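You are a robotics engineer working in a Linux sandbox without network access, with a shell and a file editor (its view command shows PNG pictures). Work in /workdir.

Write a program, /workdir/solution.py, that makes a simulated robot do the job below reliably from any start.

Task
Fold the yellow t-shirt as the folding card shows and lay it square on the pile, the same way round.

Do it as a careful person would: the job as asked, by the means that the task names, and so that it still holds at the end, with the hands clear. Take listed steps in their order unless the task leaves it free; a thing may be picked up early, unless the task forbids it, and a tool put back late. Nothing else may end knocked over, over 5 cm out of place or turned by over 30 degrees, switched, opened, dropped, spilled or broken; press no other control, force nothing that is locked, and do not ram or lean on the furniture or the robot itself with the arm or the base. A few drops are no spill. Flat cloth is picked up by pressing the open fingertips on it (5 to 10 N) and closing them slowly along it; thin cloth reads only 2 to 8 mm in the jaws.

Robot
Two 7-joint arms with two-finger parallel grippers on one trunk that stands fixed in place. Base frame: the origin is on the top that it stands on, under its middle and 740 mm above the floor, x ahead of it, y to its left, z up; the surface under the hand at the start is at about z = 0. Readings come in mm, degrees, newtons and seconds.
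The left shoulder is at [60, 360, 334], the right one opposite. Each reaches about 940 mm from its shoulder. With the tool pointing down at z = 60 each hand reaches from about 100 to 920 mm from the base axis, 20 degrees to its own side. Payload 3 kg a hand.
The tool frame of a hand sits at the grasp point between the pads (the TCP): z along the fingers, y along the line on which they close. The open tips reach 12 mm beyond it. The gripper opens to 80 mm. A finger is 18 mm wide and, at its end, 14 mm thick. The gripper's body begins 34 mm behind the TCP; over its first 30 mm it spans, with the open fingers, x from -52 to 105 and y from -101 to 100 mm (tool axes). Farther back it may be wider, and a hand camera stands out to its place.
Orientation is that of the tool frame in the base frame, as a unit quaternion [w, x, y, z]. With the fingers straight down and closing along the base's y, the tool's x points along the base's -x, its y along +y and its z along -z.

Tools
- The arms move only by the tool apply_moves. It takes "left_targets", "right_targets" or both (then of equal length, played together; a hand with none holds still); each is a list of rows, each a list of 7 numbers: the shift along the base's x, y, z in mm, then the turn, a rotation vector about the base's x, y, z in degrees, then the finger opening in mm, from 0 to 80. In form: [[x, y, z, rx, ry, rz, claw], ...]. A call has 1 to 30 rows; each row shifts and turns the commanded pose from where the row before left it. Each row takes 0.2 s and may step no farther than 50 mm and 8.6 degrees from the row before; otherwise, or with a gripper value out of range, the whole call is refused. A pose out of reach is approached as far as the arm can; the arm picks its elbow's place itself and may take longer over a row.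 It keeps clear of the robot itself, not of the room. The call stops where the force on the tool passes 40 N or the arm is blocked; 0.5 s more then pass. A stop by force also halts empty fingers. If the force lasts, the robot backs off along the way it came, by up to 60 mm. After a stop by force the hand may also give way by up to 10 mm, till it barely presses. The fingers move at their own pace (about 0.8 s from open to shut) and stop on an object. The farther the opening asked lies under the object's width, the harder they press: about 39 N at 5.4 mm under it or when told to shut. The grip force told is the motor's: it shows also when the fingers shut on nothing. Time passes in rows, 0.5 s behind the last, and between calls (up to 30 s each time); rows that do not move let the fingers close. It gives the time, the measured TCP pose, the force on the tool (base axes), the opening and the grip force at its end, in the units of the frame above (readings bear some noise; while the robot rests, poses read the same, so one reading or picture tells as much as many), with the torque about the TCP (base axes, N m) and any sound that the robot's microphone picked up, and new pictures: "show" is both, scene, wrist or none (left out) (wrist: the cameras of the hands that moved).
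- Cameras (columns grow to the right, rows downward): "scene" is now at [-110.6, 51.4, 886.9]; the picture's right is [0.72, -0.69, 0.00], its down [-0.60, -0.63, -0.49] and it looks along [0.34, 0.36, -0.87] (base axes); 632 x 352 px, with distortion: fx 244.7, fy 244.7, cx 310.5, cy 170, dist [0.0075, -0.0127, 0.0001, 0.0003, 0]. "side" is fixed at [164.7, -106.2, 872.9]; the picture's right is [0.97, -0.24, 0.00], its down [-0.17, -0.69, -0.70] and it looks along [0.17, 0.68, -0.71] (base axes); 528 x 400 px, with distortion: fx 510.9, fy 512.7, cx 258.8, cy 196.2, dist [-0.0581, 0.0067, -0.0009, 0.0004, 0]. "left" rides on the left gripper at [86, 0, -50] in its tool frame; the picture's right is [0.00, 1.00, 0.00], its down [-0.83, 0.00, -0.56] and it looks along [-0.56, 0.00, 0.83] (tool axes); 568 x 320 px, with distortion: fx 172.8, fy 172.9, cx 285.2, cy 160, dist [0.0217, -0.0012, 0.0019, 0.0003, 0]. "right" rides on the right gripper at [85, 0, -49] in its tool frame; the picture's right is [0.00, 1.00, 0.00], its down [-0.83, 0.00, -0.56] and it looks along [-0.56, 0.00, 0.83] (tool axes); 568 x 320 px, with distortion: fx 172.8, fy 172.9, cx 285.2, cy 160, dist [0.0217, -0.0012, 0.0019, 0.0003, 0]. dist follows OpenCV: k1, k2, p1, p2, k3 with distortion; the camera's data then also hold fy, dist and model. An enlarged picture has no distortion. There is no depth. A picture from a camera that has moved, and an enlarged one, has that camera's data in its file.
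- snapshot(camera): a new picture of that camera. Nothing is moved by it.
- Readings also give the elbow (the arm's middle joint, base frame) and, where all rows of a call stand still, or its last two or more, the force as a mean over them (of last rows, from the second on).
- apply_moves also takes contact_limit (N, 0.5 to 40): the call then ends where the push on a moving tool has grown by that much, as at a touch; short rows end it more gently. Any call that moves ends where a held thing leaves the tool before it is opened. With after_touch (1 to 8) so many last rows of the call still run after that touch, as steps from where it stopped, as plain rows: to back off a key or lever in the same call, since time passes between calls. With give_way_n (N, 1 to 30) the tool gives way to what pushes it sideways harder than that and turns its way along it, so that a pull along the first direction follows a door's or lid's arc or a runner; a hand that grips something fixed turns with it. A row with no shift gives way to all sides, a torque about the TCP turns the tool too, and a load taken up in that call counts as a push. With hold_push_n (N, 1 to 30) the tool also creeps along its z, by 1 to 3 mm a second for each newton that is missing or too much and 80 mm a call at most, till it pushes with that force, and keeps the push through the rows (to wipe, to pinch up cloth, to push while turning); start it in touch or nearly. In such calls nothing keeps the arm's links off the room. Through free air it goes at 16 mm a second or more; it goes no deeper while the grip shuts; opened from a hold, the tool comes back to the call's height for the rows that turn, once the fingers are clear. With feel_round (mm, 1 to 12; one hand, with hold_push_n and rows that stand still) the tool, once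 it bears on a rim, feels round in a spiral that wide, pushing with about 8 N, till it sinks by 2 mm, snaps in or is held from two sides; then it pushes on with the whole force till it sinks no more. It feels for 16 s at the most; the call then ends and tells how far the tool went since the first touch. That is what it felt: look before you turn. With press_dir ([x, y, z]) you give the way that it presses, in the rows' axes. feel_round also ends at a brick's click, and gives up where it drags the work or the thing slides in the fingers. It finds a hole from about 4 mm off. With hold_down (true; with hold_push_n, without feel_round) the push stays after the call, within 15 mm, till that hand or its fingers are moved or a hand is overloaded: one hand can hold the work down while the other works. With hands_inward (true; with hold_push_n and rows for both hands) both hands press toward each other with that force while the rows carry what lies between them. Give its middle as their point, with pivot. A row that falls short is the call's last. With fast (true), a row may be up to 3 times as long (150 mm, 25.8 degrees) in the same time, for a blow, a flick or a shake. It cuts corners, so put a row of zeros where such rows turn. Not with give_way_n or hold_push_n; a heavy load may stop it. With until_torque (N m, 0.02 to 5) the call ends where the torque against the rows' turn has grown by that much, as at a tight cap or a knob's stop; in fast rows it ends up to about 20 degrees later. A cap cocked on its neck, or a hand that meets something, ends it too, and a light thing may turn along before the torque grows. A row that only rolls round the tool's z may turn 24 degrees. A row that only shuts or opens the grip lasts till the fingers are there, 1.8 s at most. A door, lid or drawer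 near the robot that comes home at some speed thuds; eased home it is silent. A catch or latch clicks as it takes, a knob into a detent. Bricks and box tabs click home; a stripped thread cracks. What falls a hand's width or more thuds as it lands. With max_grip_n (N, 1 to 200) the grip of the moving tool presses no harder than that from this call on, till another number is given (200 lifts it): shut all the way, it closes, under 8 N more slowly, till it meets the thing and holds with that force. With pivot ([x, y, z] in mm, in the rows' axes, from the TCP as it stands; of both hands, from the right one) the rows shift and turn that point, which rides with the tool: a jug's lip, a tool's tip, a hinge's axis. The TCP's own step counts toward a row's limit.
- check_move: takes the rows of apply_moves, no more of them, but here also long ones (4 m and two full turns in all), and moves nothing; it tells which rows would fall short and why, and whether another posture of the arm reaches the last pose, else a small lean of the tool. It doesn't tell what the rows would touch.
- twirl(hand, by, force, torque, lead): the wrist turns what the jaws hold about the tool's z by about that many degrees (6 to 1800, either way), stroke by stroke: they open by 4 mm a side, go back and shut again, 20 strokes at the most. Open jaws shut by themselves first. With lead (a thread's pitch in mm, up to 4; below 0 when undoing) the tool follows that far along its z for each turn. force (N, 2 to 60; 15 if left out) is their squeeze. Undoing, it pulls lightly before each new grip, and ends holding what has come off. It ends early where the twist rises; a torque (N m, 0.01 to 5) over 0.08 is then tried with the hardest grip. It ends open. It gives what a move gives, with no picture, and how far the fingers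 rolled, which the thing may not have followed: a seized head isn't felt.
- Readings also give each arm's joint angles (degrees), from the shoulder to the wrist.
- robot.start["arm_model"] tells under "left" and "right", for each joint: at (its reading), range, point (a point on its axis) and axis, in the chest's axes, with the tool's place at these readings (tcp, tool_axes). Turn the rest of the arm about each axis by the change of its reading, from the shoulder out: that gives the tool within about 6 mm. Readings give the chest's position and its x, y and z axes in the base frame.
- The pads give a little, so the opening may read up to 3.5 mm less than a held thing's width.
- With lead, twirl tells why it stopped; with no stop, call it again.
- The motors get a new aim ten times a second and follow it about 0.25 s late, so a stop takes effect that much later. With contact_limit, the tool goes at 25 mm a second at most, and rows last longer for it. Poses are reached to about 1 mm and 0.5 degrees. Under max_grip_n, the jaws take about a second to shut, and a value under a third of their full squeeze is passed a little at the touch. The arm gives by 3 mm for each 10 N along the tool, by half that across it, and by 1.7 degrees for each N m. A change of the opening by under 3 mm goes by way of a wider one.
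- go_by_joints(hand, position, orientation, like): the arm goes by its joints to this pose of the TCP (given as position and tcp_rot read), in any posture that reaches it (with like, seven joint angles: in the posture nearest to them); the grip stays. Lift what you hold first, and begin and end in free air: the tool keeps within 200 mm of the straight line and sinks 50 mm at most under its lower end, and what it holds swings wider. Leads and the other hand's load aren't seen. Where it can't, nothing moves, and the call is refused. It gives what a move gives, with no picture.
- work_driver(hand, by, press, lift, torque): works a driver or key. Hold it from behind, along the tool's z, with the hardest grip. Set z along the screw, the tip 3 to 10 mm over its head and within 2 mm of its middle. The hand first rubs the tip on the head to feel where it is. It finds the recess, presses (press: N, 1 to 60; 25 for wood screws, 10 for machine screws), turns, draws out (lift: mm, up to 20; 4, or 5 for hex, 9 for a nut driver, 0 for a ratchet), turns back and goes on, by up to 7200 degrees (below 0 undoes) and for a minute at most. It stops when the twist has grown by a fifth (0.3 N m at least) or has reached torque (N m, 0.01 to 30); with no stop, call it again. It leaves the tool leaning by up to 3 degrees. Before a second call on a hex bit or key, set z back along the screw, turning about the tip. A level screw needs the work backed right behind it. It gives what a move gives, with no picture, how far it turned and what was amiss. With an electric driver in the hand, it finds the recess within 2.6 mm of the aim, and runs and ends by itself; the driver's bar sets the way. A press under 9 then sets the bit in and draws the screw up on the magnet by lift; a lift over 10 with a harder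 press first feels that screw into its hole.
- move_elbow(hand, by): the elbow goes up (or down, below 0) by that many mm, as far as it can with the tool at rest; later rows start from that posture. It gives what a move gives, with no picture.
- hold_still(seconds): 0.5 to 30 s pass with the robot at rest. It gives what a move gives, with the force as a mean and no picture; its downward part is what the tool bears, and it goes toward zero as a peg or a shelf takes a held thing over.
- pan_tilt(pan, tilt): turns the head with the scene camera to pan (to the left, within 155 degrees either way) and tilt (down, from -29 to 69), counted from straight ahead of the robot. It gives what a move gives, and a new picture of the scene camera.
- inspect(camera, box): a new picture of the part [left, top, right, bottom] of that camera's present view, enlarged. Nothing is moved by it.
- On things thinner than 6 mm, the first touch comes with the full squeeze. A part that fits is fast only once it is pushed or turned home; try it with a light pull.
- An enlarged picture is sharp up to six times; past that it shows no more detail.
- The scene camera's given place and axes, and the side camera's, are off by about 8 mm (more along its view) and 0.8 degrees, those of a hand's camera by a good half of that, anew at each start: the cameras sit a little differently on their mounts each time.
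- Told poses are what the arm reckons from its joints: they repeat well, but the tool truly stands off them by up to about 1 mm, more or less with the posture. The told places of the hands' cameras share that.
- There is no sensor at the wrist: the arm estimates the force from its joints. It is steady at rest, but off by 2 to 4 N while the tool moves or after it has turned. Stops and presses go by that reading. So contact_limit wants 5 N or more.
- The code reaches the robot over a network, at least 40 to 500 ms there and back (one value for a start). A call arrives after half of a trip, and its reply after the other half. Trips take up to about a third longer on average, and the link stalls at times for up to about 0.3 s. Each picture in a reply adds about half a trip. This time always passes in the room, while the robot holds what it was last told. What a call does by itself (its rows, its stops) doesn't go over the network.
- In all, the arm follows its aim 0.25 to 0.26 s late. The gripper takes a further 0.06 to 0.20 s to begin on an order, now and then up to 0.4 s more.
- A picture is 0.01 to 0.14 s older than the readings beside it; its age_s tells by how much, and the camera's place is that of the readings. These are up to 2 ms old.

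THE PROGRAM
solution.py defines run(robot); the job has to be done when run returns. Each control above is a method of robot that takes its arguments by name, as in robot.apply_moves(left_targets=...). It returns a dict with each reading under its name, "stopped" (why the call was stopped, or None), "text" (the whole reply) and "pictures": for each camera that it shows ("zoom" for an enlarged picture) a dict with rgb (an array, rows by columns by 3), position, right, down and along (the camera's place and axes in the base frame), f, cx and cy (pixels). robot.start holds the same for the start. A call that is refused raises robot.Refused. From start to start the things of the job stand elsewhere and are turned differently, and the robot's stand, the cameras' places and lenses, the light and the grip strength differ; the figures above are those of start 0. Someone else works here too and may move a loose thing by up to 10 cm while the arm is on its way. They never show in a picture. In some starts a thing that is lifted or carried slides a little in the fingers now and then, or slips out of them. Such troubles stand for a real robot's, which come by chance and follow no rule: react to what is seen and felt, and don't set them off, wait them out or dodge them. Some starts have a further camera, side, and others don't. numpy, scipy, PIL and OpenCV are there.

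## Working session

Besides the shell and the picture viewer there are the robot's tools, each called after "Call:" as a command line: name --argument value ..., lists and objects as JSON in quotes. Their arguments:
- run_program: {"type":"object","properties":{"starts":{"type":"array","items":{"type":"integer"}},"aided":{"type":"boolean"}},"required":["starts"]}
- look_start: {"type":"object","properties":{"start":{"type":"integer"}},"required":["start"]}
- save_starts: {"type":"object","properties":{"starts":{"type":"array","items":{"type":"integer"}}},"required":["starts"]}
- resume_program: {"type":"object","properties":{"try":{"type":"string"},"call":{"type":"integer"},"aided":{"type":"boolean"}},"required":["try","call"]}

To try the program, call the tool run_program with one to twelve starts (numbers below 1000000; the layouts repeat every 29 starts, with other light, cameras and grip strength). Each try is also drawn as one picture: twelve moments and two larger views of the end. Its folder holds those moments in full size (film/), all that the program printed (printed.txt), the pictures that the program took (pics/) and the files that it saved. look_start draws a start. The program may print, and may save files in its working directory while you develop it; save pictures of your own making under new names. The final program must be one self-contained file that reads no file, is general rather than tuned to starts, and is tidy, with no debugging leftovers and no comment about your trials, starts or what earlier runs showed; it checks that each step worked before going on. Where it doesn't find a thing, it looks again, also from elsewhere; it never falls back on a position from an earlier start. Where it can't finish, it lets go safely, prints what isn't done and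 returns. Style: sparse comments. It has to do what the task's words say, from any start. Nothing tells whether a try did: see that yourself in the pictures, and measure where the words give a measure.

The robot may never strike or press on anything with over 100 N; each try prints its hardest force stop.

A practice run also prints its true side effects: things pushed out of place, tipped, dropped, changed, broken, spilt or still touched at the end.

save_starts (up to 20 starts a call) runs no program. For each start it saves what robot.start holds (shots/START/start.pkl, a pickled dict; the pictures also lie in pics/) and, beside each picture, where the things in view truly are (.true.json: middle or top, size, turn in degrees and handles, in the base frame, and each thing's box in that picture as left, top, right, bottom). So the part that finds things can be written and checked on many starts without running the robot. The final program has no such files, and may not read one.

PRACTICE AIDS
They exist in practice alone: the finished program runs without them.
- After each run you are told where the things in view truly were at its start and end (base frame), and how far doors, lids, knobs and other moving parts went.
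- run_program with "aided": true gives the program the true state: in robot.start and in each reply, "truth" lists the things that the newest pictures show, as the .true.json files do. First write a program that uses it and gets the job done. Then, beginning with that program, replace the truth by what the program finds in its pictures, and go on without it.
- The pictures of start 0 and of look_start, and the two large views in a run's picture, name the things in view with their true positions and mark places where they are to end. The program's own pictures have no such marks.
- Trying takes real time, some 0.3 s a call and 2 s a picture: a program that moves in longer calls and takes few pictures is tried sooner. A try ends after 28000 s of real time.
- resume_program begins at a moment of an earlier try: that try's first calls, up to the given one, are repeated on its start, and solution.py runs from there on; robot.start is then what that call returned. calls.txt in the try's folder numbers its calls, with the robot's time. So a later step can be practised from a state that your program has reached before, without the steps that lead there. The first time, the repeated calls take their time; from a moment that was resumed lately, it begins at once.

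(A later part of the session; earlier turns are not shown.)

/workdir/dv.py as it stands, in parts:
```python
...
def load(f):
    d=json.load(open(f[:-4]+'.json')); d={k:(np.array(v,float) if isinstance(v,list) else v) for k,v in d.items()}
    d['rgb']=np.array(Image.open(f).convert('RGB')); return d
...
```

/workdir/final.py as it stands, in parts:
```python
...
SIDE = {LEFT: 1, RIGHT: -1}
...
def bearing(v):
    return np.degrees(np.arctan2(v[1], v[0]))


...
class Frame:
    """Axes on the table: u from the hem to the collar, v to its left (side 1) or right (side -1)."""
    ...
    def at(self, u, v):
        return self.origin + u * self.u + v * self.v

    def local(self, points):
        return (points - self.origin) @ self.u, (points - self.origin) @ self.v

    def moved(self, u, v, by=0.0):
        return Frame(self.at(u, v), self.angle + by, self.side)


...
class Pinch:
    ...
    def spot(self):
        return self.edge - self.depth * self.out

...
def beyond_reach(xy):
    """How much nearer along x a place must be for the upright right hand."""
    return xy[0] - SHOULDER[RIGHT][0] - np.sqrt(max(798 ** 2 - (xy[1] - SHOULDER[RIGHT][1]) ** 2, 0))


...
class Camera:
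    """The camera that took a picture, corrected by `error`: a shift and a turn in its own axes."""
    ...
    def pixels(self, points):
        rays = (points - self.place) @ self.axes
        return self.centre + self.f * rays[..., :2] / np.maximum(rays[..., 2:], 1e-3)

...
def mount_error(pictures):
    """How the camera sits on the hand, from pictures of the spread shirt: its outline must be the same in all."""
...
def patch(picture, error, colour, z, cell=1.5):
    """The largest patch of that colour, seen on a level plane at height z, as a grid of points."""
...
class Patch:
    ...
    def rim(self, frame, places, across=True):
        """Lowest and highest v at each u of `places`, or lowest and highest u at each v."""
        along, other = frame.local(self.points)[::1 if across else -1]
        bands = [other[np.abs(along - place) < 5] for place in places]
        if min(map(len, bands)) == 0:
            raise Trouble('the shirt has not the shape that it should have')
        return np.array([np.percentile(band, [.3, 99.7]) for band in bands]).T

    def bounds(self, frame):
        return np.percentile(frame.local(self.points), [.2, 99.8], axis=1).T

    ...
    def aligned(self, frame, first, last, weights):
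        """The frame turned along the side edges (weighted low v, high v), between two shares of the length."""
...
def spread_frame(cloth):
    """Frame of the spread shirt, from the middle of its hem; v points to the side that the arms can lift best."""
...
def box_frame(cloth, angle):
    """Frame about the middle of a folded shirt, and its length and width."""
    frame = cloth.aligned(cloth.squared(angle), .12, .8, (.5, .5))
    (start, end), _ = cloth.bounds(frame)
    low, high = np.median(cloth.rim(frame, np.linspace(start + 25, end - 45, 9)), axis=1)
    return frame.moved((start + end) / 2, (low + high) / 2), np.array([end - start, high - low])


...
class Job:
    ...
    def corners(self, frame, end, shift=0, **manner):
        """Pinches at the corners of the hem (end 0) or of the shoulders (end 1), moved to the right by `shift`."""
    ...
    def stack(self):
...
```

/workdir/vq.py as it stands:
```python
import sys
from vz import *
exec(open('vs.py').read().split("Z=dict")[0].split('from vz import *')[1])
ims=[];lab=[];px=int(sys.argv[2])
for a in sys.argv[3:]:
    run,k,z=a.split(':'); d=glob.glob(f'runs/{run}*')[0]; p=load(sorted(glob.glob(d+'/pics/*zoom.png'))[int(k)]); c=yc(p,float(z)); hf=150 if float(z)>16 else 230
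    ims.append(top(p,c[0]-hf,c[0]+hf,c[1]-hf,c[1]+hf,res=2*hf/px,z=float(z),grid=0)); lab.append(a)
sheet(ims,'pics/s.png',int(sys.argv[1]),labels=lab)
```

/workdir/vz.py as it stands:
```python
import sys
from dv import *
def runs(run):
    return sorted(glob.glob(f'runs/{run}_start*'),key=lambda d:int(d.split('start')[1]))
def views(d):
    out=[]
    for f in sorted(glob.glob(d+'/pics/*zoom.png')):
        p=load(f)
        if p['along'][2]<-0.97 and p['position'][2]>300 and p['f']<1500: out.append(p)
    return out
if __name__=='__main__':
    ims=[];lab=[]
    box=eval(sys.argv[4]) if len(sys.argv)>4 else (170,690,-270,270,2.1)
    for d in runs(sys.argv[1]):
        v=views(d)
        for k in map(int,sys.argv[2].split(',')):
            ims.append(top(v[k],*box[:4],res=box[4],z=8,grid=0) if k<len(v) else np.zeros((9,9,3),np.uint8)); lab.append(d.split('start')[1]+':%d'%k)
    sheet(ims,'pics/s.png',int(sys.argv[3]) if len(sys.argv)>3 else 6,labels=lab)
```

Call:
run_program --starts '[696,697,702,703,701,706,708,713,714,716,723,724]'

```text
start 696: the program ran to its end; ended at 283 s after 135 calls; force stops 0; side effects: none; picture: runs/096_start696/film.png
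truly, at the start (base frame, mm): yellow t-shirt middle [436.0, 451.0, 2.0], its own corners (two of the hem, then the upper outer ends) [[193.0, 600.0, 2.0], [217.0, 268.0, 2.0], [568.0, 207.0, 3.0], [533.0, 710.0, 3.0]], the middle of its top edge [638.0, 465.0, 2.0], 100% lying open; leaflet middle [689.0, -50.0, 133.0], turned -90.0 degrees; black thumb nut middle [436.0, -46.0, 70.0], turned -90.0 degrees; small wire guard middle [350.0, 40.0, 77.0], turned -90.0 degrees; cracked propeller middle [350.0, 40.0, 40.0], turned -70.0 degrees; folded red t-shirt middle [275.0, 783.0, 31.0], turned -83.0 degrees; exhaust fan middle [350.0, 40.0, 37.0], turned -90.0 degrees; folded blue t-shirt middle [287.0, 792.0, 10.0], turned -85.0 degrees; scrap tray middle [472.0, -200.0, 13.0], turned -90.0 degrees
truly, at the end (base frame, mm): yellow t-shirt middle [269.0, 782.0, 53.0], its own corners (two of the hem, then the upper outer ends) [[360.0, 816.0, 50.0], [380.0, 769.0, 50.0], [300.0, 797.0, 62.0], [294.0, 745.0, 50.0]], the middle of its top edge [361.0, 819.0, 54.0], 28% lying open; folded red t-shirt middle [275.0, 783.0, 31.0], turned -83.0 degrees; folded blue t-shirt middle [287.0, 792.0, 10.0], turned -85.0 degrees; worm shaft middle [390.0, -640.0, 19.0], turned -90.0 degrees; shaft rest middle [390.0, -640.0, 11.0], turned -90.0 degrees

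start 697: the program ran to its end; ended at 255 s after 114 calls; force stops 0; side effects: none; picture: runs/096_start697/film.png
truly, at the start (base frame, mm): yellow t-shirt middle [436.0, 300.0, 2.0], its own corners (two of the hem, then the upper outer ends) [[193.0, 450.0, 2.0], [217.0, 118.0, 2.0], [568.0, 57.0, 3.0], [533.0, 560.0, 3.0]], the middle of its top edge [639.0, 315.0, 2.0], 100% lying open; small wire guard middle [350.0, -110.0, 77.0], turned -90.0 degrees; spinner nut middle [350.0, -110.0, 61.0], turned -90.0 degrees; cracked propeller middle [350.0, -110.0, 40.0], turned -70.0 degrees; exhaust fan middle [350.0, -110.0, 37.0], turned -90.0 degrees; black thumb nut middle [436.0, -196.0, 70.0], turned -90.0 degrees; folded red t-shirt middle [249.0, 595.0, 31.0], turned -64.0 degrees; leaflet middle [689.0, -200.0, 133.0], turned -90.0 degrees; folded blue t-shirt middle [256.0, 600.0, 10.0], turned -67.0 degrees; folding card middle [657.0, 754.0, 107.0], turned -91.0 degrees
truly, at the end (base frame, mm): yellow t-shirt middle [238.0, 595.0, 54.0], its own corners (two of the hem, then the upper outer ends) [[316.0, 665.0, 52.0], [324.0, 620.0, 47.0], [255.0, 630.0, 63.0], [283.0, 569.0, 50.0]], the middle of its top edge [332.0, 625.0, 49.0], 26% lying open; folded red t-shirt middle [249.0, 595.0, 31.0], turned -64.0 degrees; folded blue t-shirt middle [256.0, 600.0, 10.0], turned -67.0 degrees; black thumb nut middle [436.0, -196.0, 70.0], turned -90.0 degrees; scrap tray middle [472.0, -350.0, 13.0], turned -90.0 degrees; new propeller middle [270.0, -335.0, 13.0], turned -93.0 degrees

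start 702: the program ran to its end; ended at 240 s after 112 calls; force stops 0; side effects: none; picture: runs/096_start702/film.png
truly, at the start (base frame, mm): yellow t-shirt middle [436.0, 201.0, 2.0], its own corners (two of the hem, then the upper outer ends) [[193.0, 350.0, 2.0], [217.0, 18.0, 2.0], [568.0, -43.0, 3.0], [533.0, 460.0, 3.0]], the middle of its top edge [638.0, 215.0, 2.0], 100% lying open; folded red t-shirt middle [250.0, 525.0, 31.0], turned -88.0 degrees; folding card middle [651.0, 646.0, 107.0], turned -93.0 degrees; folded blue t-shirt middle [260.0, 529.0, 10.0], turned -91.0 degrees; leaflet middle [689.0, -300.0, 133.0], turned -90.0 degrees
truly, at the end (base frame, mm): yellow t-shirt middle [238.0, 523.0, 54.0], its own corners (two of the hem, then the upper outer ends) [[340.0, 545.0, 51.0], [331.0, 518.0, 50.0], [266.0, 547.0, 64.0], [261.0, 470.0, 53.0]], the middle of its top edge [335.0, 523.0, 47.0], 25% lying open; black thumb nut middle [436.0, -296.0, 70.0], turned -90.0 degrees; folded red t-shirt middle [250.0, 525.0, 31.0], turned -88.0 degrees; folded blue t-shirt middle [260.0, 529.0, 10.0], turned -91.0 degrees; small wire guard middle [350.0, -210.0, 77.0], turned -90.0 degrees; scrap tray middle [472.0, -450.0, 13.0], turned -90.0 degrees; spinner nut middle [350.0, -210.0, 61.0], turned -90.0 degrees; new propeller middle [270.0, -435.0, 13.0], turned -93.0 degrees; cracked propeller middle [350.0, -210.0, 40.0], turned -70.0 degrees; exhaust fan middle [350.0, -210.0, 37.0], turned -90.0 degrees; leaflet middle [689.0, -300.0, 133.0], turned -90.0 degrees

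start 703: the program ran to its end; ended at 319 s after 137 calls; force stops 0; side effects: none; picture: runs/096_start703/film.png
truly, at the start (base frame, mm): yellow t-shirt middle [402.0, 425.0, 2.0], its own corners (two of the hem, then the upper outer ends) [[161.0, 578.0, 2.0], [181.0, 245.0, 2.0], [532.0, 180.0, 3.0], [502.0, 684.0, 3.0]], the middle of its top edge [605.0, 437.0, 2.0], 100% lying open; leaflet middle [639.0, -50.0, 133.0], turned -90.0 degrees; black thumb nut middle [386.0, -46.0, 70.0], turned -90.0 degrees; small wire guard middle [300.0, 40.0, 77.0], turned -90.0 degrees; cracked propeller middle [300.0, 40.0, 40.0], turned -70.0 degrees; exhaust fan middle [300.0, 40.0, 37.0], turned -90.0 degrees; black thumb nut middle [214.0, 126.0, 70.0], turned -90.0 degrees; scrap tray middle [422.0, -200.0, 13.0], turned -90.0 degrees; folded red t-shirt middle [274.0, 839.0, 31.0], turned -56.0 degrees
truly, at the end (base frame, mm): yellow t-shirt middle [264.0, 835.0, 53.0], its own corners (two of the hem, then the upper outer ends) [[323.0, 917.0, 51.0], [353.0, 870.0, 57.0], [294.0, 861.0, 57.0], [311.0, 806.0, 54.0]], the middle of its top edge [350.0, 898.0, 48.0], 26% lying open; folded red t-shirt middle [274.0, 839.0, 31.0], turned -56.0 degrees; folded blue t-shirt middle [279.0, 844.0, 10.0], turned -59.0 degrees; worm shaft middle [340.0, -641.0, 19.0], turned -90.0 degrees; folding card middle [630.0, 899.0, 107.0], turned -90.0 degrees

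start 701: the program ran to its end; ended at 206 s after 101 calls; force stops 0; side effects: none; picture: runs/096_start701/film.png
truly, at the start (base frame, mm): yellow t-shirt middle [436.0, 0.0, 2.0], its own corners (two of the hem, then the upper outer ends) [[193.0, 150.0, 2.0], [217.0, -182.0, 2.0], [568.0, -243.0, 3.0], [533.0, 260.0, 3.0]], the middle of its top edge [639.0, 15.0, 2.0], 100% lying open; folding card middle [672.0, 443.0, 107.0], turned -90.0 degrees; small wire guard middle [350.0, -410.0, 77.0], turned -90.0 degrees; leaflet middle [689.0, -500.0, 133.0], turned -90.0 degrees; folded red t-shirt middle [343.0, 375.0, 31.0], turned -101.0 degrees; black thumb nut middle [264.0, -324.0, 70.0], turned -90.0 degrees; cracked propeller middle [350.0, -410.0, 40.0], turned -70.0 degrees; exhaust fan middle [350.0, -410.0, 37.0], turned -90.0 degrees; folded blue t-shirt middle [353.0, 373.0, 10.0], turned -104.0 degrees
truly, at the end (base frame, mm): yellow t-shirt middle [328.0, 379.0, 53.0], its own corners (two of the hem, then the upper outer ends) [[424.0, 370.0, 51.0], [423.0, 339.0, 54.0], [357.0, 400.0, 65.0], [363.0, 329.0, 57.0]], the middle of its top edge [426.0, 351.0, 49.0], 25% lying open; small wire guard middle [350.0, -410.0, 77.0], turned -90.0 degrees; black thumb nut middle [436.0, -496.0, 70.0], turned -90.0 degrees; cracked propeller middle [350.0, -410.0, 40.0], turned -70.0 degrees; exhaust fan middle [350.0, -410.0, 37.0], turned -90.0 degrees; black thumb nut middle [264.0, -324.0, 70.0], turned -90.0 degrees; folded red t-shirt middle [343.0, 375.0, 31.0], turned -101.0 degrees; folded blue t-shirt middle [353.0, 373.0, 10.0], turned -104.0 degrees; leaflet middle [689.0, -500.0, 133.0], turned -90.0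 degrees; folding card middle [672.0, 443.0, 107.0], turned -90.0 degrees

start 706: the program ran to its end; ended at 193 s after 99 calls; force stops 0; side effects: none; picture: runs/096_start706/film.png
truly, at the start (base frame, mm): yellow t-shirt middle [436.0, 1.0, 2.0], its own corners (two of the hem, then the upper outer ends) [[193.0, 150.0, 2.0], [217.0, -182.0, 2.0], [568.0, -243.0, 3.0], [533.0, 260.0, 3.0]], the middle of its top edge [639.0, 15.0, 2.0], 100% lying open; folded red t-shirt middle [335.0, 371.0, 31.0], turned -100.0 degrees; small wire guard middle [350.0, -410.0, 77.0], turned -90.0 degrees; folding card middle [664.0, 400.0, 107.0], turned -98.0 degrees; folded blue t-shirt middle [345.0, 368.0, 10.0], turned -102.0 degrees; black thumb nut middle [436.0, -496.0, 70.0], turned -90.0 degrees; cracked propeller middle [350.0, -410.0, 40.0], turned -70.0 degrees; black thumb nut middle [264.0, -324.0, 70.0], turned -90.0 degrees; exhaust fan middle [350.0, -410.0, 37.0], turned -90.0 degrees; leaflet middle [689.0, -500.0, 133.0], turned -90.0 degrees
truly, at the end (base frame, mm): yellow t-shirt middle [326.0, 374.0, 54.0], its own corners (two of the hem, then the upper outer ends) [[424.0, 393.0, 51.0], [414.0, 333.0, 50.0], [353.0, 396.0, 66.0], [356.0, 319.0, 56.0]], the middle of its top edge [429.0, 361.0, 48.0], 25% lying open; small wire guard middle [350.0, -410.0, 77.0], turned -90.0 degrees; black thumb nut middle [436.0, -496.0, 70.0], turned -90.0 degrees; cracked propeller middle [350.0, -410.0, 40.0], turned -70.0 degrees; exhaust fan middle [350.0, -410.0, 37.0], turned -90.0 degrees; black thumb nut middle [264.0, -324.0, 70.0], turned -90.0 degrees; folded red t-shirt middle [335.0, 372.0, 31.0], turned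 -100.0 degrees; folded blue t-shirt middle [345.0, 368.0, 10.0], turned -102.0 degrees; folding card middle [664.0, 400.0, 107.0], turned -98.0 degrees; leaflet middle [689.0, -500.0, 133.0], turned -90.0 degrees

start 708: the program ran to its end; ended at 210 s after 102 calls; force stops 0; side effects: none; picture: runs/096_start708/film.png
truly, at the start (base frame, mm): yellow t-shirt middle [436.0, 0.0, 2.0], its own corners (two of the hem, then the upper outer ends) [[193.0, 150.0, 2.0], [217.0, -182.0, 2.0], [568.0, -243.0, 3.0], [533.0, 260.0, 3.0]], the middle of its top edge [639.0, 15.0, 2.0], 100% lying open; folding card middle [642.0, 457.0, 107.0], turned -88.0 degrees; leaflet middle [689.0, -500.0, 133.0], turned -90.0 degrees; small wire guard middle [350.0, -410.0, 77.0], turned -90.0 degrees; black thumb nut middle [436.0, -496.0, 70.0], turned -90.0 degrees; folded red t-shirt middle [342.0, 416.0, 31.0], turned -102.0 degrees; folded blue t-shirt middle [351.0, 415.0, 10.0], turned -105.0 degrees; cracked propeller middle [350.0, -410.0, 40.0], turned -70.0 degrees; exhaust fan middle [350.0, -410.0, 37.0], turned -90.0 degrees; black thumb nut middle [264.0, -324.0, 70.0], turned -90.0 degrees
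truly, at the end (base frame, mm): yellow t-shirt middle [337.0, 417.0, 54.0], its own corners (two of the hem, then the upper outer ends) [[432.0, 441.0, 51.0], [413.0, 376.0, 50.0], [355.0, 434.0, 70.0], [367.0, 363.0, 58.0]], the middle of its top edge [442.0, 395.0, 43.0], 27% lying open; small wire guard middle [350.0, -410.0, 77.0], turned -90.0 degrees; black thumb nut middle [436.0, -496.0, 70.0], turned -90.0 degrees; cracked propeller middle [350.0, -410.0, 40.0], turned -70.0 degrees; exhaust fan middle [350.0, -410.0, 37.0], turned -90.0 degrees; black thumb nut middle [264.0, -324.0, 70.0], turned -90.0 degrees; folded red t-shirt middle [341.0, 416.0, 31.0], turned -102.0 degrees; folded blue t-shirt middle [351.0, 415.0, 10.0], turned -105.0 degrees; folding card middle [642.0, 457.0, 107.0], turned -88.0 degrees; leaflet middle [689.0, -500.0, 133.0], turned -90.0 degrees

start 713: the program ran to its end; ended at 227 s after 111 calls; force stops 0; side effects: none; picture: runs/096_start713/film.png
truly, at the start (base frame, mm): yellow t-shirt middle [436.0, -100.0, 2.0], its own corners (two of the hem, then the upper outer ends) [[193.0, 50.0, 2.0], [217.0, -282.0, 2.0], [568.0, -343.0, 3.0], [533.0, 160.0, 3.0]], the middle of its top edge [639.0, -85.0, 2.0], 100% lying open; small wire guard middle [350.0, -510.0, 77.0], turned -90.0 degrees; folding card middle [627.0, 349.0, 107.0], turned -85.0 degrees; cracked propeller middle [350.0, -510.0, 40.0], turned -70.0 degrees; exhaust fan middle [350.0, -510.0, 37.0], turned -90.0 degrees; black thumb nut middle [436.0, -596.0, 70.0], turned -90.0 degrees; leaflet middle [689.0, -600.0, 133.0], turned -90.0 degrees
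truly, at the end (base frame, mm): yellow t-shirt middle [269.0, 188.0, 54.0], its own corners (two of the hem, then the upper outer ends) [[355.0, 235.0, 43.0], [326.0, 135.0, 59.0], [301.0, 201.0, 46.0], [308.0, 173.0, 65.0]], the middle of its top edge [375.0, 168.0, 43.0], 27% lying open; small wire guard middle [350.0, -510.0, 77.0], turned -90.0 degrees; black thumb nut middle [264.0, -424.0, 70.0], turned -90.0 degrees; black thumb nut middle [436.0, -596.0, 70.0], turned -90.0 degrees; folded red t-shirt middle [270.0, 190.0, 31.0], turned -90.0 degrees; cracked propeller middle [350.0, -510.0, 40.0], turned -70.0 degrees; exhaust fan middle [350.0, -510.0, 37.0], turned -90.0 degrees; folded blue t-shirt middle [280.0, 192.0, 10.0], turned -93.0 degrees

start 714: the program ran to its end; ended at 240 s after 113 calls; force stops 0; side effects: none; picture: runs/096_start714/film.png
truly, at the start (base frame, mm): yellow t-shirt middle [436.0, 201.0, 2.0], its own corners (two of the hem, then the upper outer ends) [[193.0, 350.0, 2.0], [217.0, 18.0, 2.0], [568.0, -43.0, 3.0], [533.0, 460.0, 3.0]], the middle of its top edge [638.0, 215.0, 2.0], 100% lying open; folding card middle [657.0, 605.0, 107.0], turned -86.0 degrees; small wire guard middle [350.0, -210.0, 77.0], turned -90.0 degrees; leaflet middle [689.0, -300.0, 133.0], turned -90.0 degrees; black thumb nut middle [436.0, -296.0, 70.0], turned -90.0 degrees; cracked propeller middle [350.0, -210.0, 40.0], turned -70.0 degrees; exhaust fan middle [350.0, -210.0, 37.0], turned -90.0 degrees; black thumb nut middle [264.0, -124.0, 70.0], turned -90.0 degrees; folded red t-shirt middle [258.0, 563.0, 31.0], turned -89.0 degrees; folded blue t-shirt middle [268.0, 566.0, 10.0], turned -92.0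 degrees
truly, at the end (base frame, mm): yellow t-shirt middle [249.0, 559.0, 53.0], its own corners (two of the hem, then the upper outer ends) [[329.0, 584.0, 50.0], [352.0, 531.0, 48.0], [281.0, 593.0, 57.0], [288.0, 521.0, 51.0]], the middle of its top edge [357.0, 558.0, 44.0], 27% lying open; black thumb nut middle [436.0, -296.0, 70.0], turned -90.0 degrees; folded red t-shirt middle [258.0, 563.0, 31.0], turned -89.0 degrees; folded blue t-shirt middle [268.0, 566.0, 10.0], turned -92.0 degrees; small wire guard middle [350.0, -210.0, 77.0], turned -90.0 degrees; scrap tray middle [472.0, -450.0, 13.0], turned -90.0 degrees; spinner nut middle [350.0, -210.0, 61.0], turned -90.0 degrees; new propeller middle [270.0, -435.0, 13.0], turned -93.0 degrees; cracked propeller middle [350.0, -210.0, 40.0], turned -70.0 degrees; exhaust fan middle [350.0, -210.0, 37.0], turned -90.0 degrees; leaflet middle [689.0, -300.0, 133.0], turned -90.0 degrees

start 716: the program ran to its end; ended at 222 s after 114 calls; force stops 0; side effects: none; picture: runs/096_start716/film.png
truly, at the start (base frame, mm): yellow t-shirt middle [436.0, 200.0, 2.0], its own corners (two of the hem, then the upper outer ends) [[193.0, 350.0, 2.0], [217.0, 18.0, 2.0], [568.0, -43.0, 3.0], [533.0, 460.0, 3.0]], the middle of its top edge [639.0, 215.0, 2.0], 100% lying open; small wire guard middle [350.0, -210.0, 77.0], turned -90.0 degrees; folding card middle [656.0, 625.0, 107.0], turned -85.0 degrees; spinner nut middle [350.0, -210.0, 61.0], turned -90.0 degrees; cracked propeller middle [350.0, -210.0, 40.0], turned -70.0 degrees; exhaust fan middle [350.0, -210.0, 37.0], turned -90.0 degrees; folded red t-shirt middle [223.0, 565.0, 31.0], turned -96.0 degrees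; black thumb nut middle [436.0, -296.0, 70.0], turned -90.0 degrees; folded blue t-shirt middle [233.0, 562.0, 10.0], turned -98.0 degrees
truly, at the end (base frame, mm): yellow t-shirt middle [214.0, 566.0, 53.0], its own corners (two of the hem, then the upper outer ends) [[307.0, 575.0, 50.0], [311.0, 549.0, 51.0], [233.0, 588.0, 66.0], [242.0, 524.0, 50.0]], the middle of its top edge [317.0, 561.0, 49.0], 26% lying open; black thumb nut middle [436.0, -296.0, 70.0], turned -90.0 degrees; folded red t-shirt middle [223.0, 565.0, 31.0], turned -96.0 degrees; small wire guard middle [350.0, -210.0, 77.0], turned -90.0 degrees; folded blue t-shirt middle [233.0, 562.0, 10.0], turned -98.0 degrees; scrap tray middle [472.0, -450.0, 13.0], turned -90.0 degrees; spinner nut middle [350.0, -210.0, 61.0], turned -90.0 degrees; new propeller middle [270.0, -435.0, 13.0], turned -93.0 degrees; cracked propeller middle [350.0, -210.0, 40.0], turned -70.0 degrees; exhaust fan middle [350.0, -210.0, 37.0], turned -90.0 degrees; leaflet middle [689.0, -300.0, 133.0], turned -90.0 degrees

start 723: the program ran to its end; ended at 261 s after 114 calls; force stops 0; side effects: none; picture: runs/096_start723/film.png
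truly, at the start (base frame, mm): yellow t-shirt middle [452.0, 176.0, 2.0], its own corners (two of the hem, then the upper outer ends) [[210.0, 326.0, 2.0], [232.0, -6.0, 2.0], [584.0, -68.0, 3.0], [549.0, 435.0, 3.0]], the middle of its top edge [654.0, 189.0, 2.0], 100% lying open; folded red t-shirt middle [263.0, 511.0, 31.0], turned -95.0 degrees; folded blue t-shirt middle [273.0, 510.0, 10.0], turned -97.0 degrees; small wire guard middle [350.0, -210.0, 77.0], turned -90.0 degrees; folding card middle [629.0, 644.0, 107.0], turned -99.0 degrees; cracked propeller middle [350.0, -210.0, 40.0], turned -70.0 degrees; exhaust fan middle [350.0, -210.0, 37.0], turned -90.0 degrees; leaflet middle [689.0, -300.0, 133.0], turned -90.0 degrees
truly, at the end (base frame, mm): yellow t-shirt middle [251.0, 510.0, 54.0], its own corners (two of the hem, then the upper outer ends) [[343.0, 537.0, 54.0], [341.0, 489.0, 48.0], [280.0, 524.0, 67.0], [282.0, 454.0, 51.0]], the middle of its top edge [356.0, 499.0, 46.0], 25% lying open; black thumb nut middle [436.0, -296.0, 70.0], turned -90.0 degrees; folded red t-shirt middle [263.0, 511.0, 31.0], turned -94.0 degrees; folded blue t-shirt middle [273.0, 510.0, 10.0], turned -97.0 degrees; small wire guard middle [350.0, -210.0, 77.0], turned -90.0 degrees; scrap tray middle [472.0, -450.0, 13.0], turned -90.0 degrees; spinner nut middle [350.0, -210.0, 61.0], turned -90.0 degrees; new propeller middle [270.0, -435.0, 13.0], turned -93.0 degrees; cracked propeller middle [350.0, -210.0, 40.0], turned -70.0 degrees; exhaust fan middle [350.0, -210.0, 37.0], turned -90.0 degrees; leaflet middle [689.0, -300.0, 133.0], turned -90.0 degrees

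start 724: the program ran to its end; ended at 265 s after 115 calls; force stops 1, the hardest at 40 N; side effects: none; picture: runs/096_start724/film.png
truly, at the start (base frame, mm): yellow t-shirt middle [436.0, 201.0, 2.0], its own corners (two of the hem, then the upper outer ends) [[193.0, 350.0, 2.0], [217.0, 18.0, 2.0], [568.0, -43.0, 3.0], [533.0, 460.0, 3.0]], the middle of its top edge [638.0, 215.0, 2.0], 100% lying open; folded red t-shirt middle [263.0, 551.0, 31.0], turned -118.0 degrees; folded blue t-shirt middle [272.0, 554.0, 10.0], turned -121.0 degrees; folding card middle [676.0, 598.0, 107.0], turned -85.0 degrees; small wire guard middle [350.0, -210.0, 77.0], turned -90.0 degrees; black thumb nut middle [264.0, -124.0, 70.0], turned -90.0 degrees; cracked propeller middle [350.0, -210.0, 40.0], turned -70.0 degrees; exhaust fan middle [350.0, -210.0, 37.0], turned -90.0 degrees; leaflet middle [689.0, -300.0, 133.0], turned -90.0 degrees; black thumb nut middle [436.0, -296.0, 70.0], turned -90.0 degrees
truly, at the end (base frame, mm): yellow t-shirt middle [258.0, 559.0, 54.0], its own corners (two of the hem, then the upper outer ends) [[341.0, 528.0, 52.0], [335.0, 502.0, 49.0], [276.0, 585.0, 67.0], [269.0, 504.0, 51.0]], the middle of its top edge [355.0, 510.0, 51.0], 26% lying open; black thumb nut middle [436.0, -296.0, 70.0], turned -90.0 degrees; folded red t-shirt middle [263.0, 551.0, 31.0], turned -118.0 degrees; folded blue t-shirt middle [272.0, 554.0, 10.0], turned -121.0 degrees; small wire guard middle [350.0, -210.0, 77.0], turned -90.0 degrees; scrap tray middle [472.0, -450.0, 13.0], turned -90.0 degrees; spinner nut middle [350.0, -210.0, 61.0], turned -90.0 degrees; new propeller middle [270.0, -435.0, 13.0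], turned -93.0 degrees; cracked propeller middle [350.0, -210.0, 40.0], turned -70.0 degrees; exhaust fan middle [350.0, -210.0, 37.0], turned -90.0 degrees; leaflet middle [689.0, -300.0, 133.0], turned -90.0 degrees
```

```bash
cd /workdir; cp final.py final_096.py; cat runs/096_*/printed.txt; python meas2.py 096; python vq.py 4 380 $(for d in runs/096_*; do echo ${d#runs/}:-1:52; done)
```

```text
096_start696 own [-4. 29.] inpile [-0. 30.] edges [-4.  4. 14. 17.] before [-5.  6.] w [193. 203. 209.] pile [214. 178.] 3 124
096_start697 own [-0.  5.] inpile [1. 9.] edges [ 1. -0. -1. 10.] before [-6.  3.] w [186. 180. 180.] pile [213. 177.] -2 105
096_start701 own [3. 9.] inpile [4. 9.] edges [10. -6.  4.  5.] before [-2.  3.] w [179. 183. 188.] pile [213. 177.] -1 133
096_start702 own [-3.  7.] inpile [-3.  8.] edges [ 0. -4.  4.  3.] before [-4.  6.] w [186. 182. 185.] pile [213. 177.] 0 130
096_start703 own [2. 8.] inpile [2. 8.] edges [0. 1. 1. 7.] before [2. 8.] w [187. 184. 183.] pile [213. 177.] 0 97
096_start706 own [2. 7.] inpile [3. 8.] edges [3. 0. 3. 5.] before [2. 8.] w [174. 186. 182.] pile [213. 177.] 2 133
096_start708 own [8. 9.] inpile [10. 12.] edges [1. 9. 5. 7.] before [ 4. 11.] w [181. 187. 183.] pile [212. 177.] 4 134
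096_start713 own [ 8. 16.] inpile [13. 19.] edges [-4. 16. 12.  7.] before [-11.  16.] w [185. 192. 195.] pile [213. 178.] -3 89
096_start714 own [ 5. 16.] inpile [ 4. 16.] edges [ 2.  2. 12.  5.] before [1. 4.] w [177. 191. 194.] pile [212. 177.] 2 131
096_start716 own [ 3. 13.] inpile [ 3. 13.] edges [ 3. -0.  4.  9.] before [1. 8.] w [178. 189. 191.] pile [214. 178.] 3 137
096_start723 own [3. 7.] inpile [3. 7.] edges [ 5. -2.  7. -1.] before [6. 5.] w [171. 179. 186.] pile [213. 178.] -1 136
096_start724 own [6. 7.] inpile [6. 7.] edges [2. 4. 2. 5.] before [4. 1.] w [175. 185. 185.] pile [213. 177.] -1 140
1 [ 3. 11.] [4. 6.]
2 [ 4. 12.] [4. 7.]
3 [2. 2. 6. 7.] [4. 6. 5. 4.]
4 [-1.  7.] [5. 4.]
5 [181. 187. 188.] [6. 6. 8.]
```

View /workdir/pics/s.png

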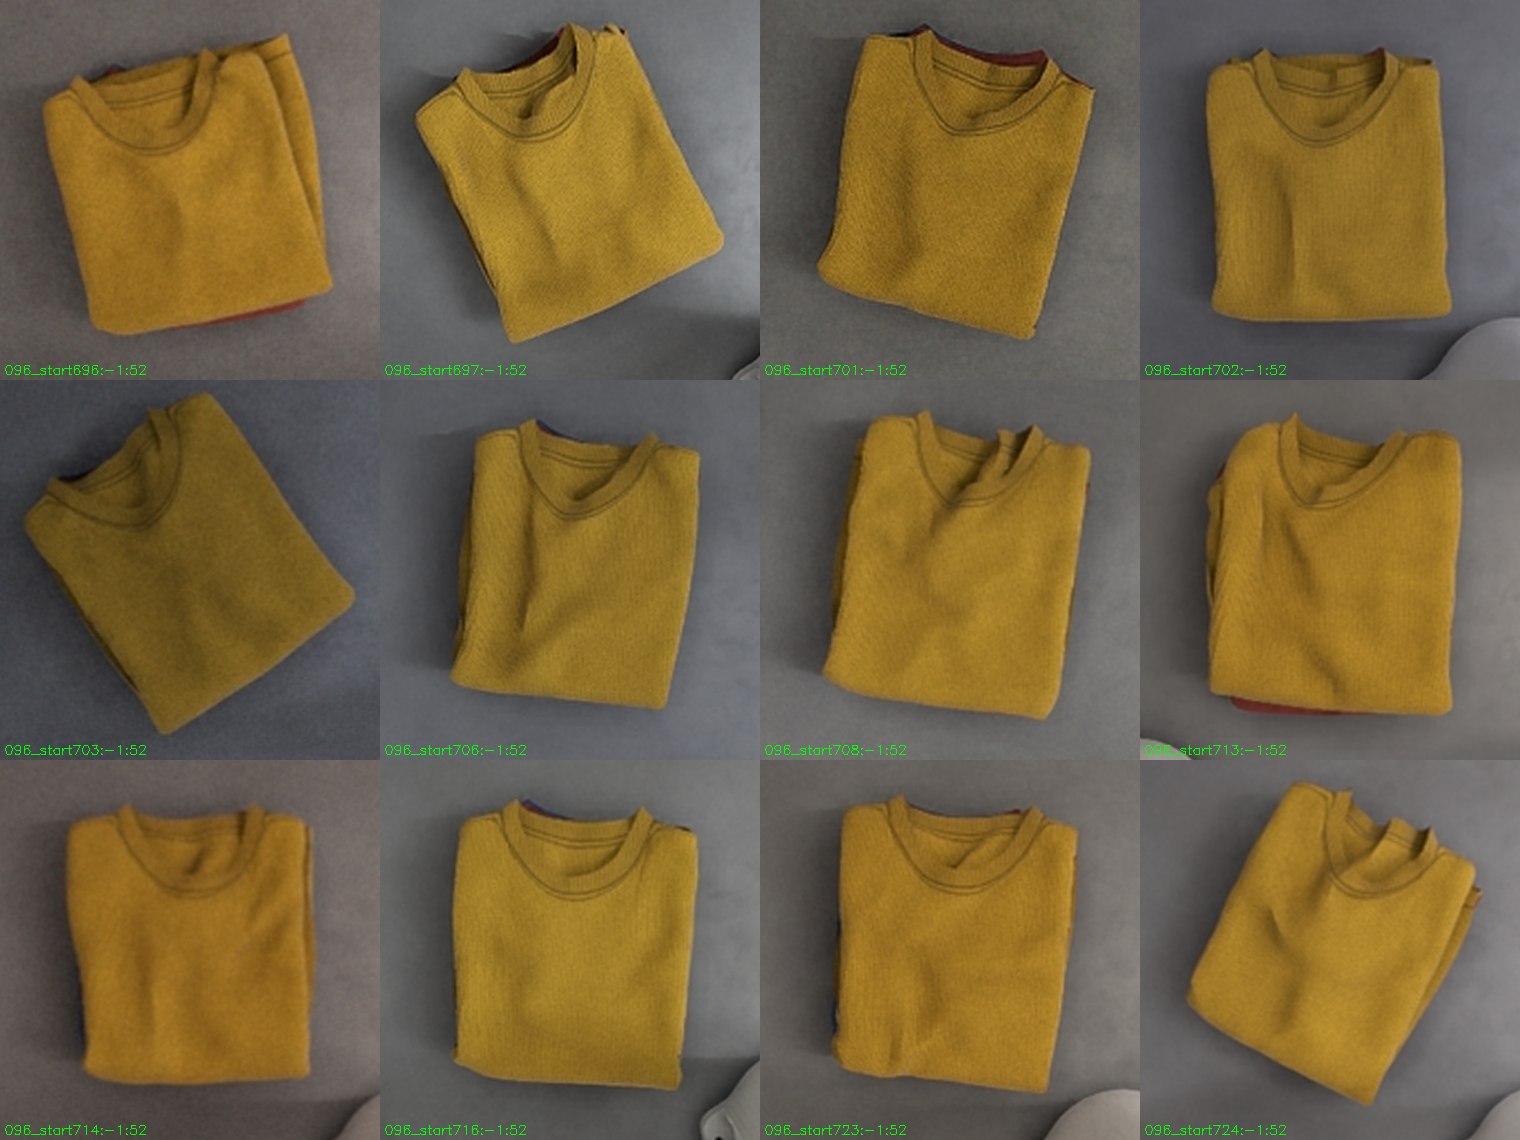

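```bash
cd /workdir && python vq.py 5 300 $(for r in 089_start580 089_start609 089_start638 090_start667 096_start696; do echo $r:7:18 $r:9:18 $r:-3:16.5 $r:-2:16.5 $r:-1:52; done); tail -28 runs/096_start696/calls.txt | tr '\n' ';'; ls runs/096_start696/pics | grep zoom.png | tr '\n' ' '
```

```text
108 234.1 s go_by_joints;109 235.7 s apply_moves;110 236.7 s apply_moves;111 237.7 s apply_moves;112 238.7 s apply_moves;113 239.7 s apply_moves;114 245.1 s apply_moves;115 246.1 s apply_moves;116 247.5 s apply_moves;117 250.1 s go_by_joints;118 250.2 s inspect;119 252.7 s go_by_joints;120 254.3 s apply_moves;121 255.2 s apply_moves;122 256.2 s apply_moves;123 258.2 s apply_moves;124 264.2 s apply_moves;125 265.0 s apply_moves;126 266.6 s apply_moves;127 267.6 s apply_moves;128 269.1 s apply_moves;129 272.2 s go_by_joints;130 273.4 s apply_moves;131 275.9 s apply_moves;132 278.5 s apply_moves;133 280.1 s apply_moves;134 283.1 s go_by_joints;135 283.2 s inspect;005_zoom.png 008_zoom.png 010_zoom.png 013_zoom.png 034_zoom.png 053_zoom.png 070_zoom.png 088_zoom.png 100_zoom.png 122_zoom.png 124_zoom.png 135_zoom.png 147_zoom.png 166_zoom.png 
```

View /workdir/pics/s.png

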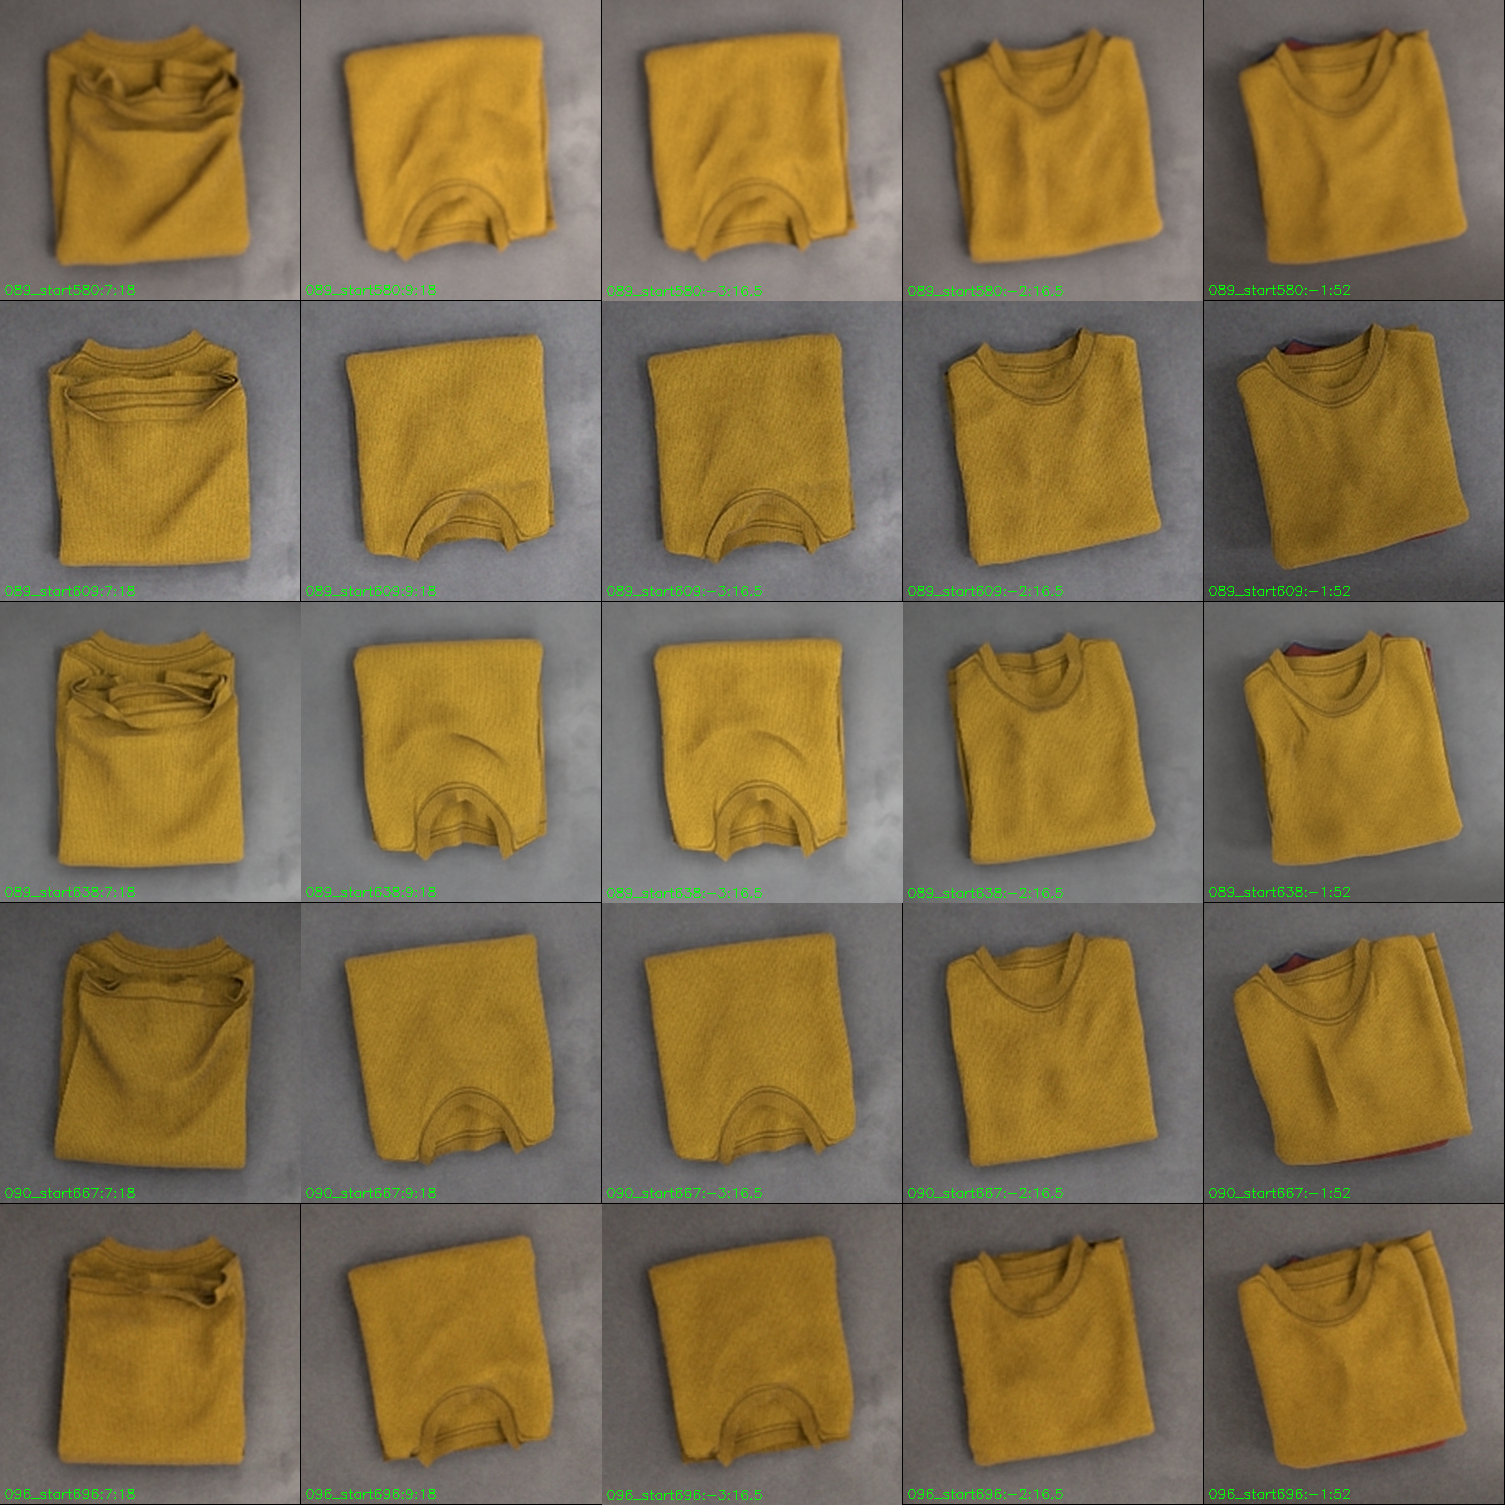

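```bash
cd /workdir && cat > ha.py <<'EOF'
import sys, glob, numpy as np, cv2
from vz import load
G={'__name__':'m'}; exec(open('final.py').read(),G); globals().update({k:v for k,v in G.items() if k[0]!='_'})
np.set_printoptions(precision=0, suppress=True, linewidth=220)
rows=[]
for r in sys.argv[1:]:
    d=glob.glob(f'runs/{r}*')[0]; P=[load(f) for f in sorted(glob.glob(d+'/pics/*zoom.png'))]
    e=mount_error(P[:3]); sp=patch(P[0],e,yellow,3); sf=spread_frame(sp); home=sf.at(230,0); L=sp.bounds(sf)[0,1]
    h=min(i for i in range(5,len(P)) if 25e3<patch(P[i],e,yellow,18,5).area<55e3)
    j=Job.__new__(Job); j.cloth=c=patch(P[h-1],e,yellow,15); strip,(length,_)=box_frame(c,0)
    lower, upper = c.aligned(strip, .03, .45, (.5, .5)), c.aligned(strip, .5, .92, (.5, .5))
    pinches = j.corners(lower, 0, spare=6, lean=2, push=6)
    start, end = (np.mean([p.edge for p in corners], axis=0) for corners in (pinches, j.corners(upper, 1)))
    excess = beyond_reach(end - 71 * upper.u - 85 * upper.v)
    back = max(strip.at(length / 2, 0)[0] - home[0] - 255, 2 * excess); back = min(back, 100) * (back > 30)
    straight = Frame(start, bearing(c.middle - start)).moved(np.linalg.norm(end - start), 0); share = back / 100
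    top = Frame(end + share * (straight.origin - end), upper.angle + share * (straight.angle - upper.angle))
    hem, chest = np.ptp(c.rim(lower, [30 - length / 2])), np.ptp(c.rim(upper, [length / 2 - 75]))
    aside, apart = np.clip(12 + (hem - chest) / 2, 4, 13), np.linalg.norm(pinches[0].spot - pinches[1].spot)
    goals = [top.at(-71, SIDE[k] * apart / 2 - aside) for k in HANDS]
    c2=patch(P[h],e,yellow,18); f2,s2=box_frame(c2,0); end2=np.mean([p.edge for p in (setattr(j,'cloth',c2) or j.corners(f2,1))],axis=0)
    print(r,'lower %.1f upper %.1f top %.1f back %.0f aside %.0f hem %.0f chest %.0f len %.0f'%(lower.angle,upper.angle,top.angle,back,aside,hem,chest,length),'start',start,'end',end,'top',top.origin,'after',end2,'moved',np.array(top.local(end2)),'%.1f'%f2.angle)
    ims=[]
    for p,z,col in ((P[h-1],12,0),(P[h],20,1)):
        o=strip.origin; xs,ys=np.meshgrid(o[0]+250-np.arange(0,500,1.25),o[1]+140-np.arange(0,280,1.25),indexing='ij')
        px=Camera(p,e).pixels(np.stack([xs,ys,np.full_like(xs,z)],-1)).astype(np.float32)
        im=cv2.remap(p['rgb'][...,::-1].copy(),px,None,cv2.INTER_LINEAR)
        for q in goals if col==0 else [g-back*top.u for g in goals]: cv2.circle(im,(int((o[1]+140-q[1])/1.25),int((o[0]+250-q[0])/1.25)),3,(0,0,255),-1)
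        for q in pinches: cv2.circle(im,(int((o[1]+140-q.spot[1])/1.25),int((o[0]+250-q.spot[0])/1.25)),3,(255,0,0),-1)
        cv2.putText(im,r[-3:],(4,16),0,.5,(0,255,0),1); ims.append(im)
    rows.append(np.vstack(ims))
cv2.imwrite('pics/s.png',np.hstack(rows))
EOF
python ha.py 089_start580 089_start609 089_start638 090_start667 096_start696 096_start703 090_start674
```

```text
089_start580 lower -0.0 upper -1.4 top 0.3 back 100 aside 8 hem 180 chest 188 len 410 start [340. 372.] end [742. 371.] top [742. 374.] after [639. 384.] moved [-103.   10.] 3.7
089_start609 lower 0.7 upper 13.1 top 2.8 back 100 aside 8 hem 182 chest 190 len 398 start [339. 371.] end [718. 414.] top [720. 389.] after [618. 388.] moved [-102.    4.] 3.8
089_start638 lower 0.4 upper 7.7 top 1.8 back 100 aside 13 hem 184 chest 179 len 401 start [339. 372.] end [728. 399.] top [729. 385.] after [632. 377.] moved [-97.  -5.] 2.6
090_start667 lower -3.5 upper -0.8 top -2.4 back 100 aside 10 hem 185 chest 189 len 413 start [339. 382.] end [744. 369.] top [743. 364.] after [643. 368.] moved [-101.   -1.] -2.7
096_start696 lower -1.3 upper 1.2 top -0.3 back 100 aside 9 hem 176 chest 182 len 400 start [336. 376.] end [730. 378.] top [730. 374.] after [626. 366.] moved [-103.   -9.] -1.8
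096_start703 lower -9.4 upper 3.6 top -6.6 back 100 aside 13 hem 175 chest 172 len 404 start [311. 397.] end [700. 377.] top [698. 352.] after [602. 359.] moved [-96.  -4.] -4.6
090_start674 lower -9.7 upper -9.7 top -8.8 back 100 aside 11 hem 178 chest 180 len 415 start [309. 396.] end [713. 333.] top [713. 334.] after [603. 345.] moved [-110.   -6.] -8.8
```

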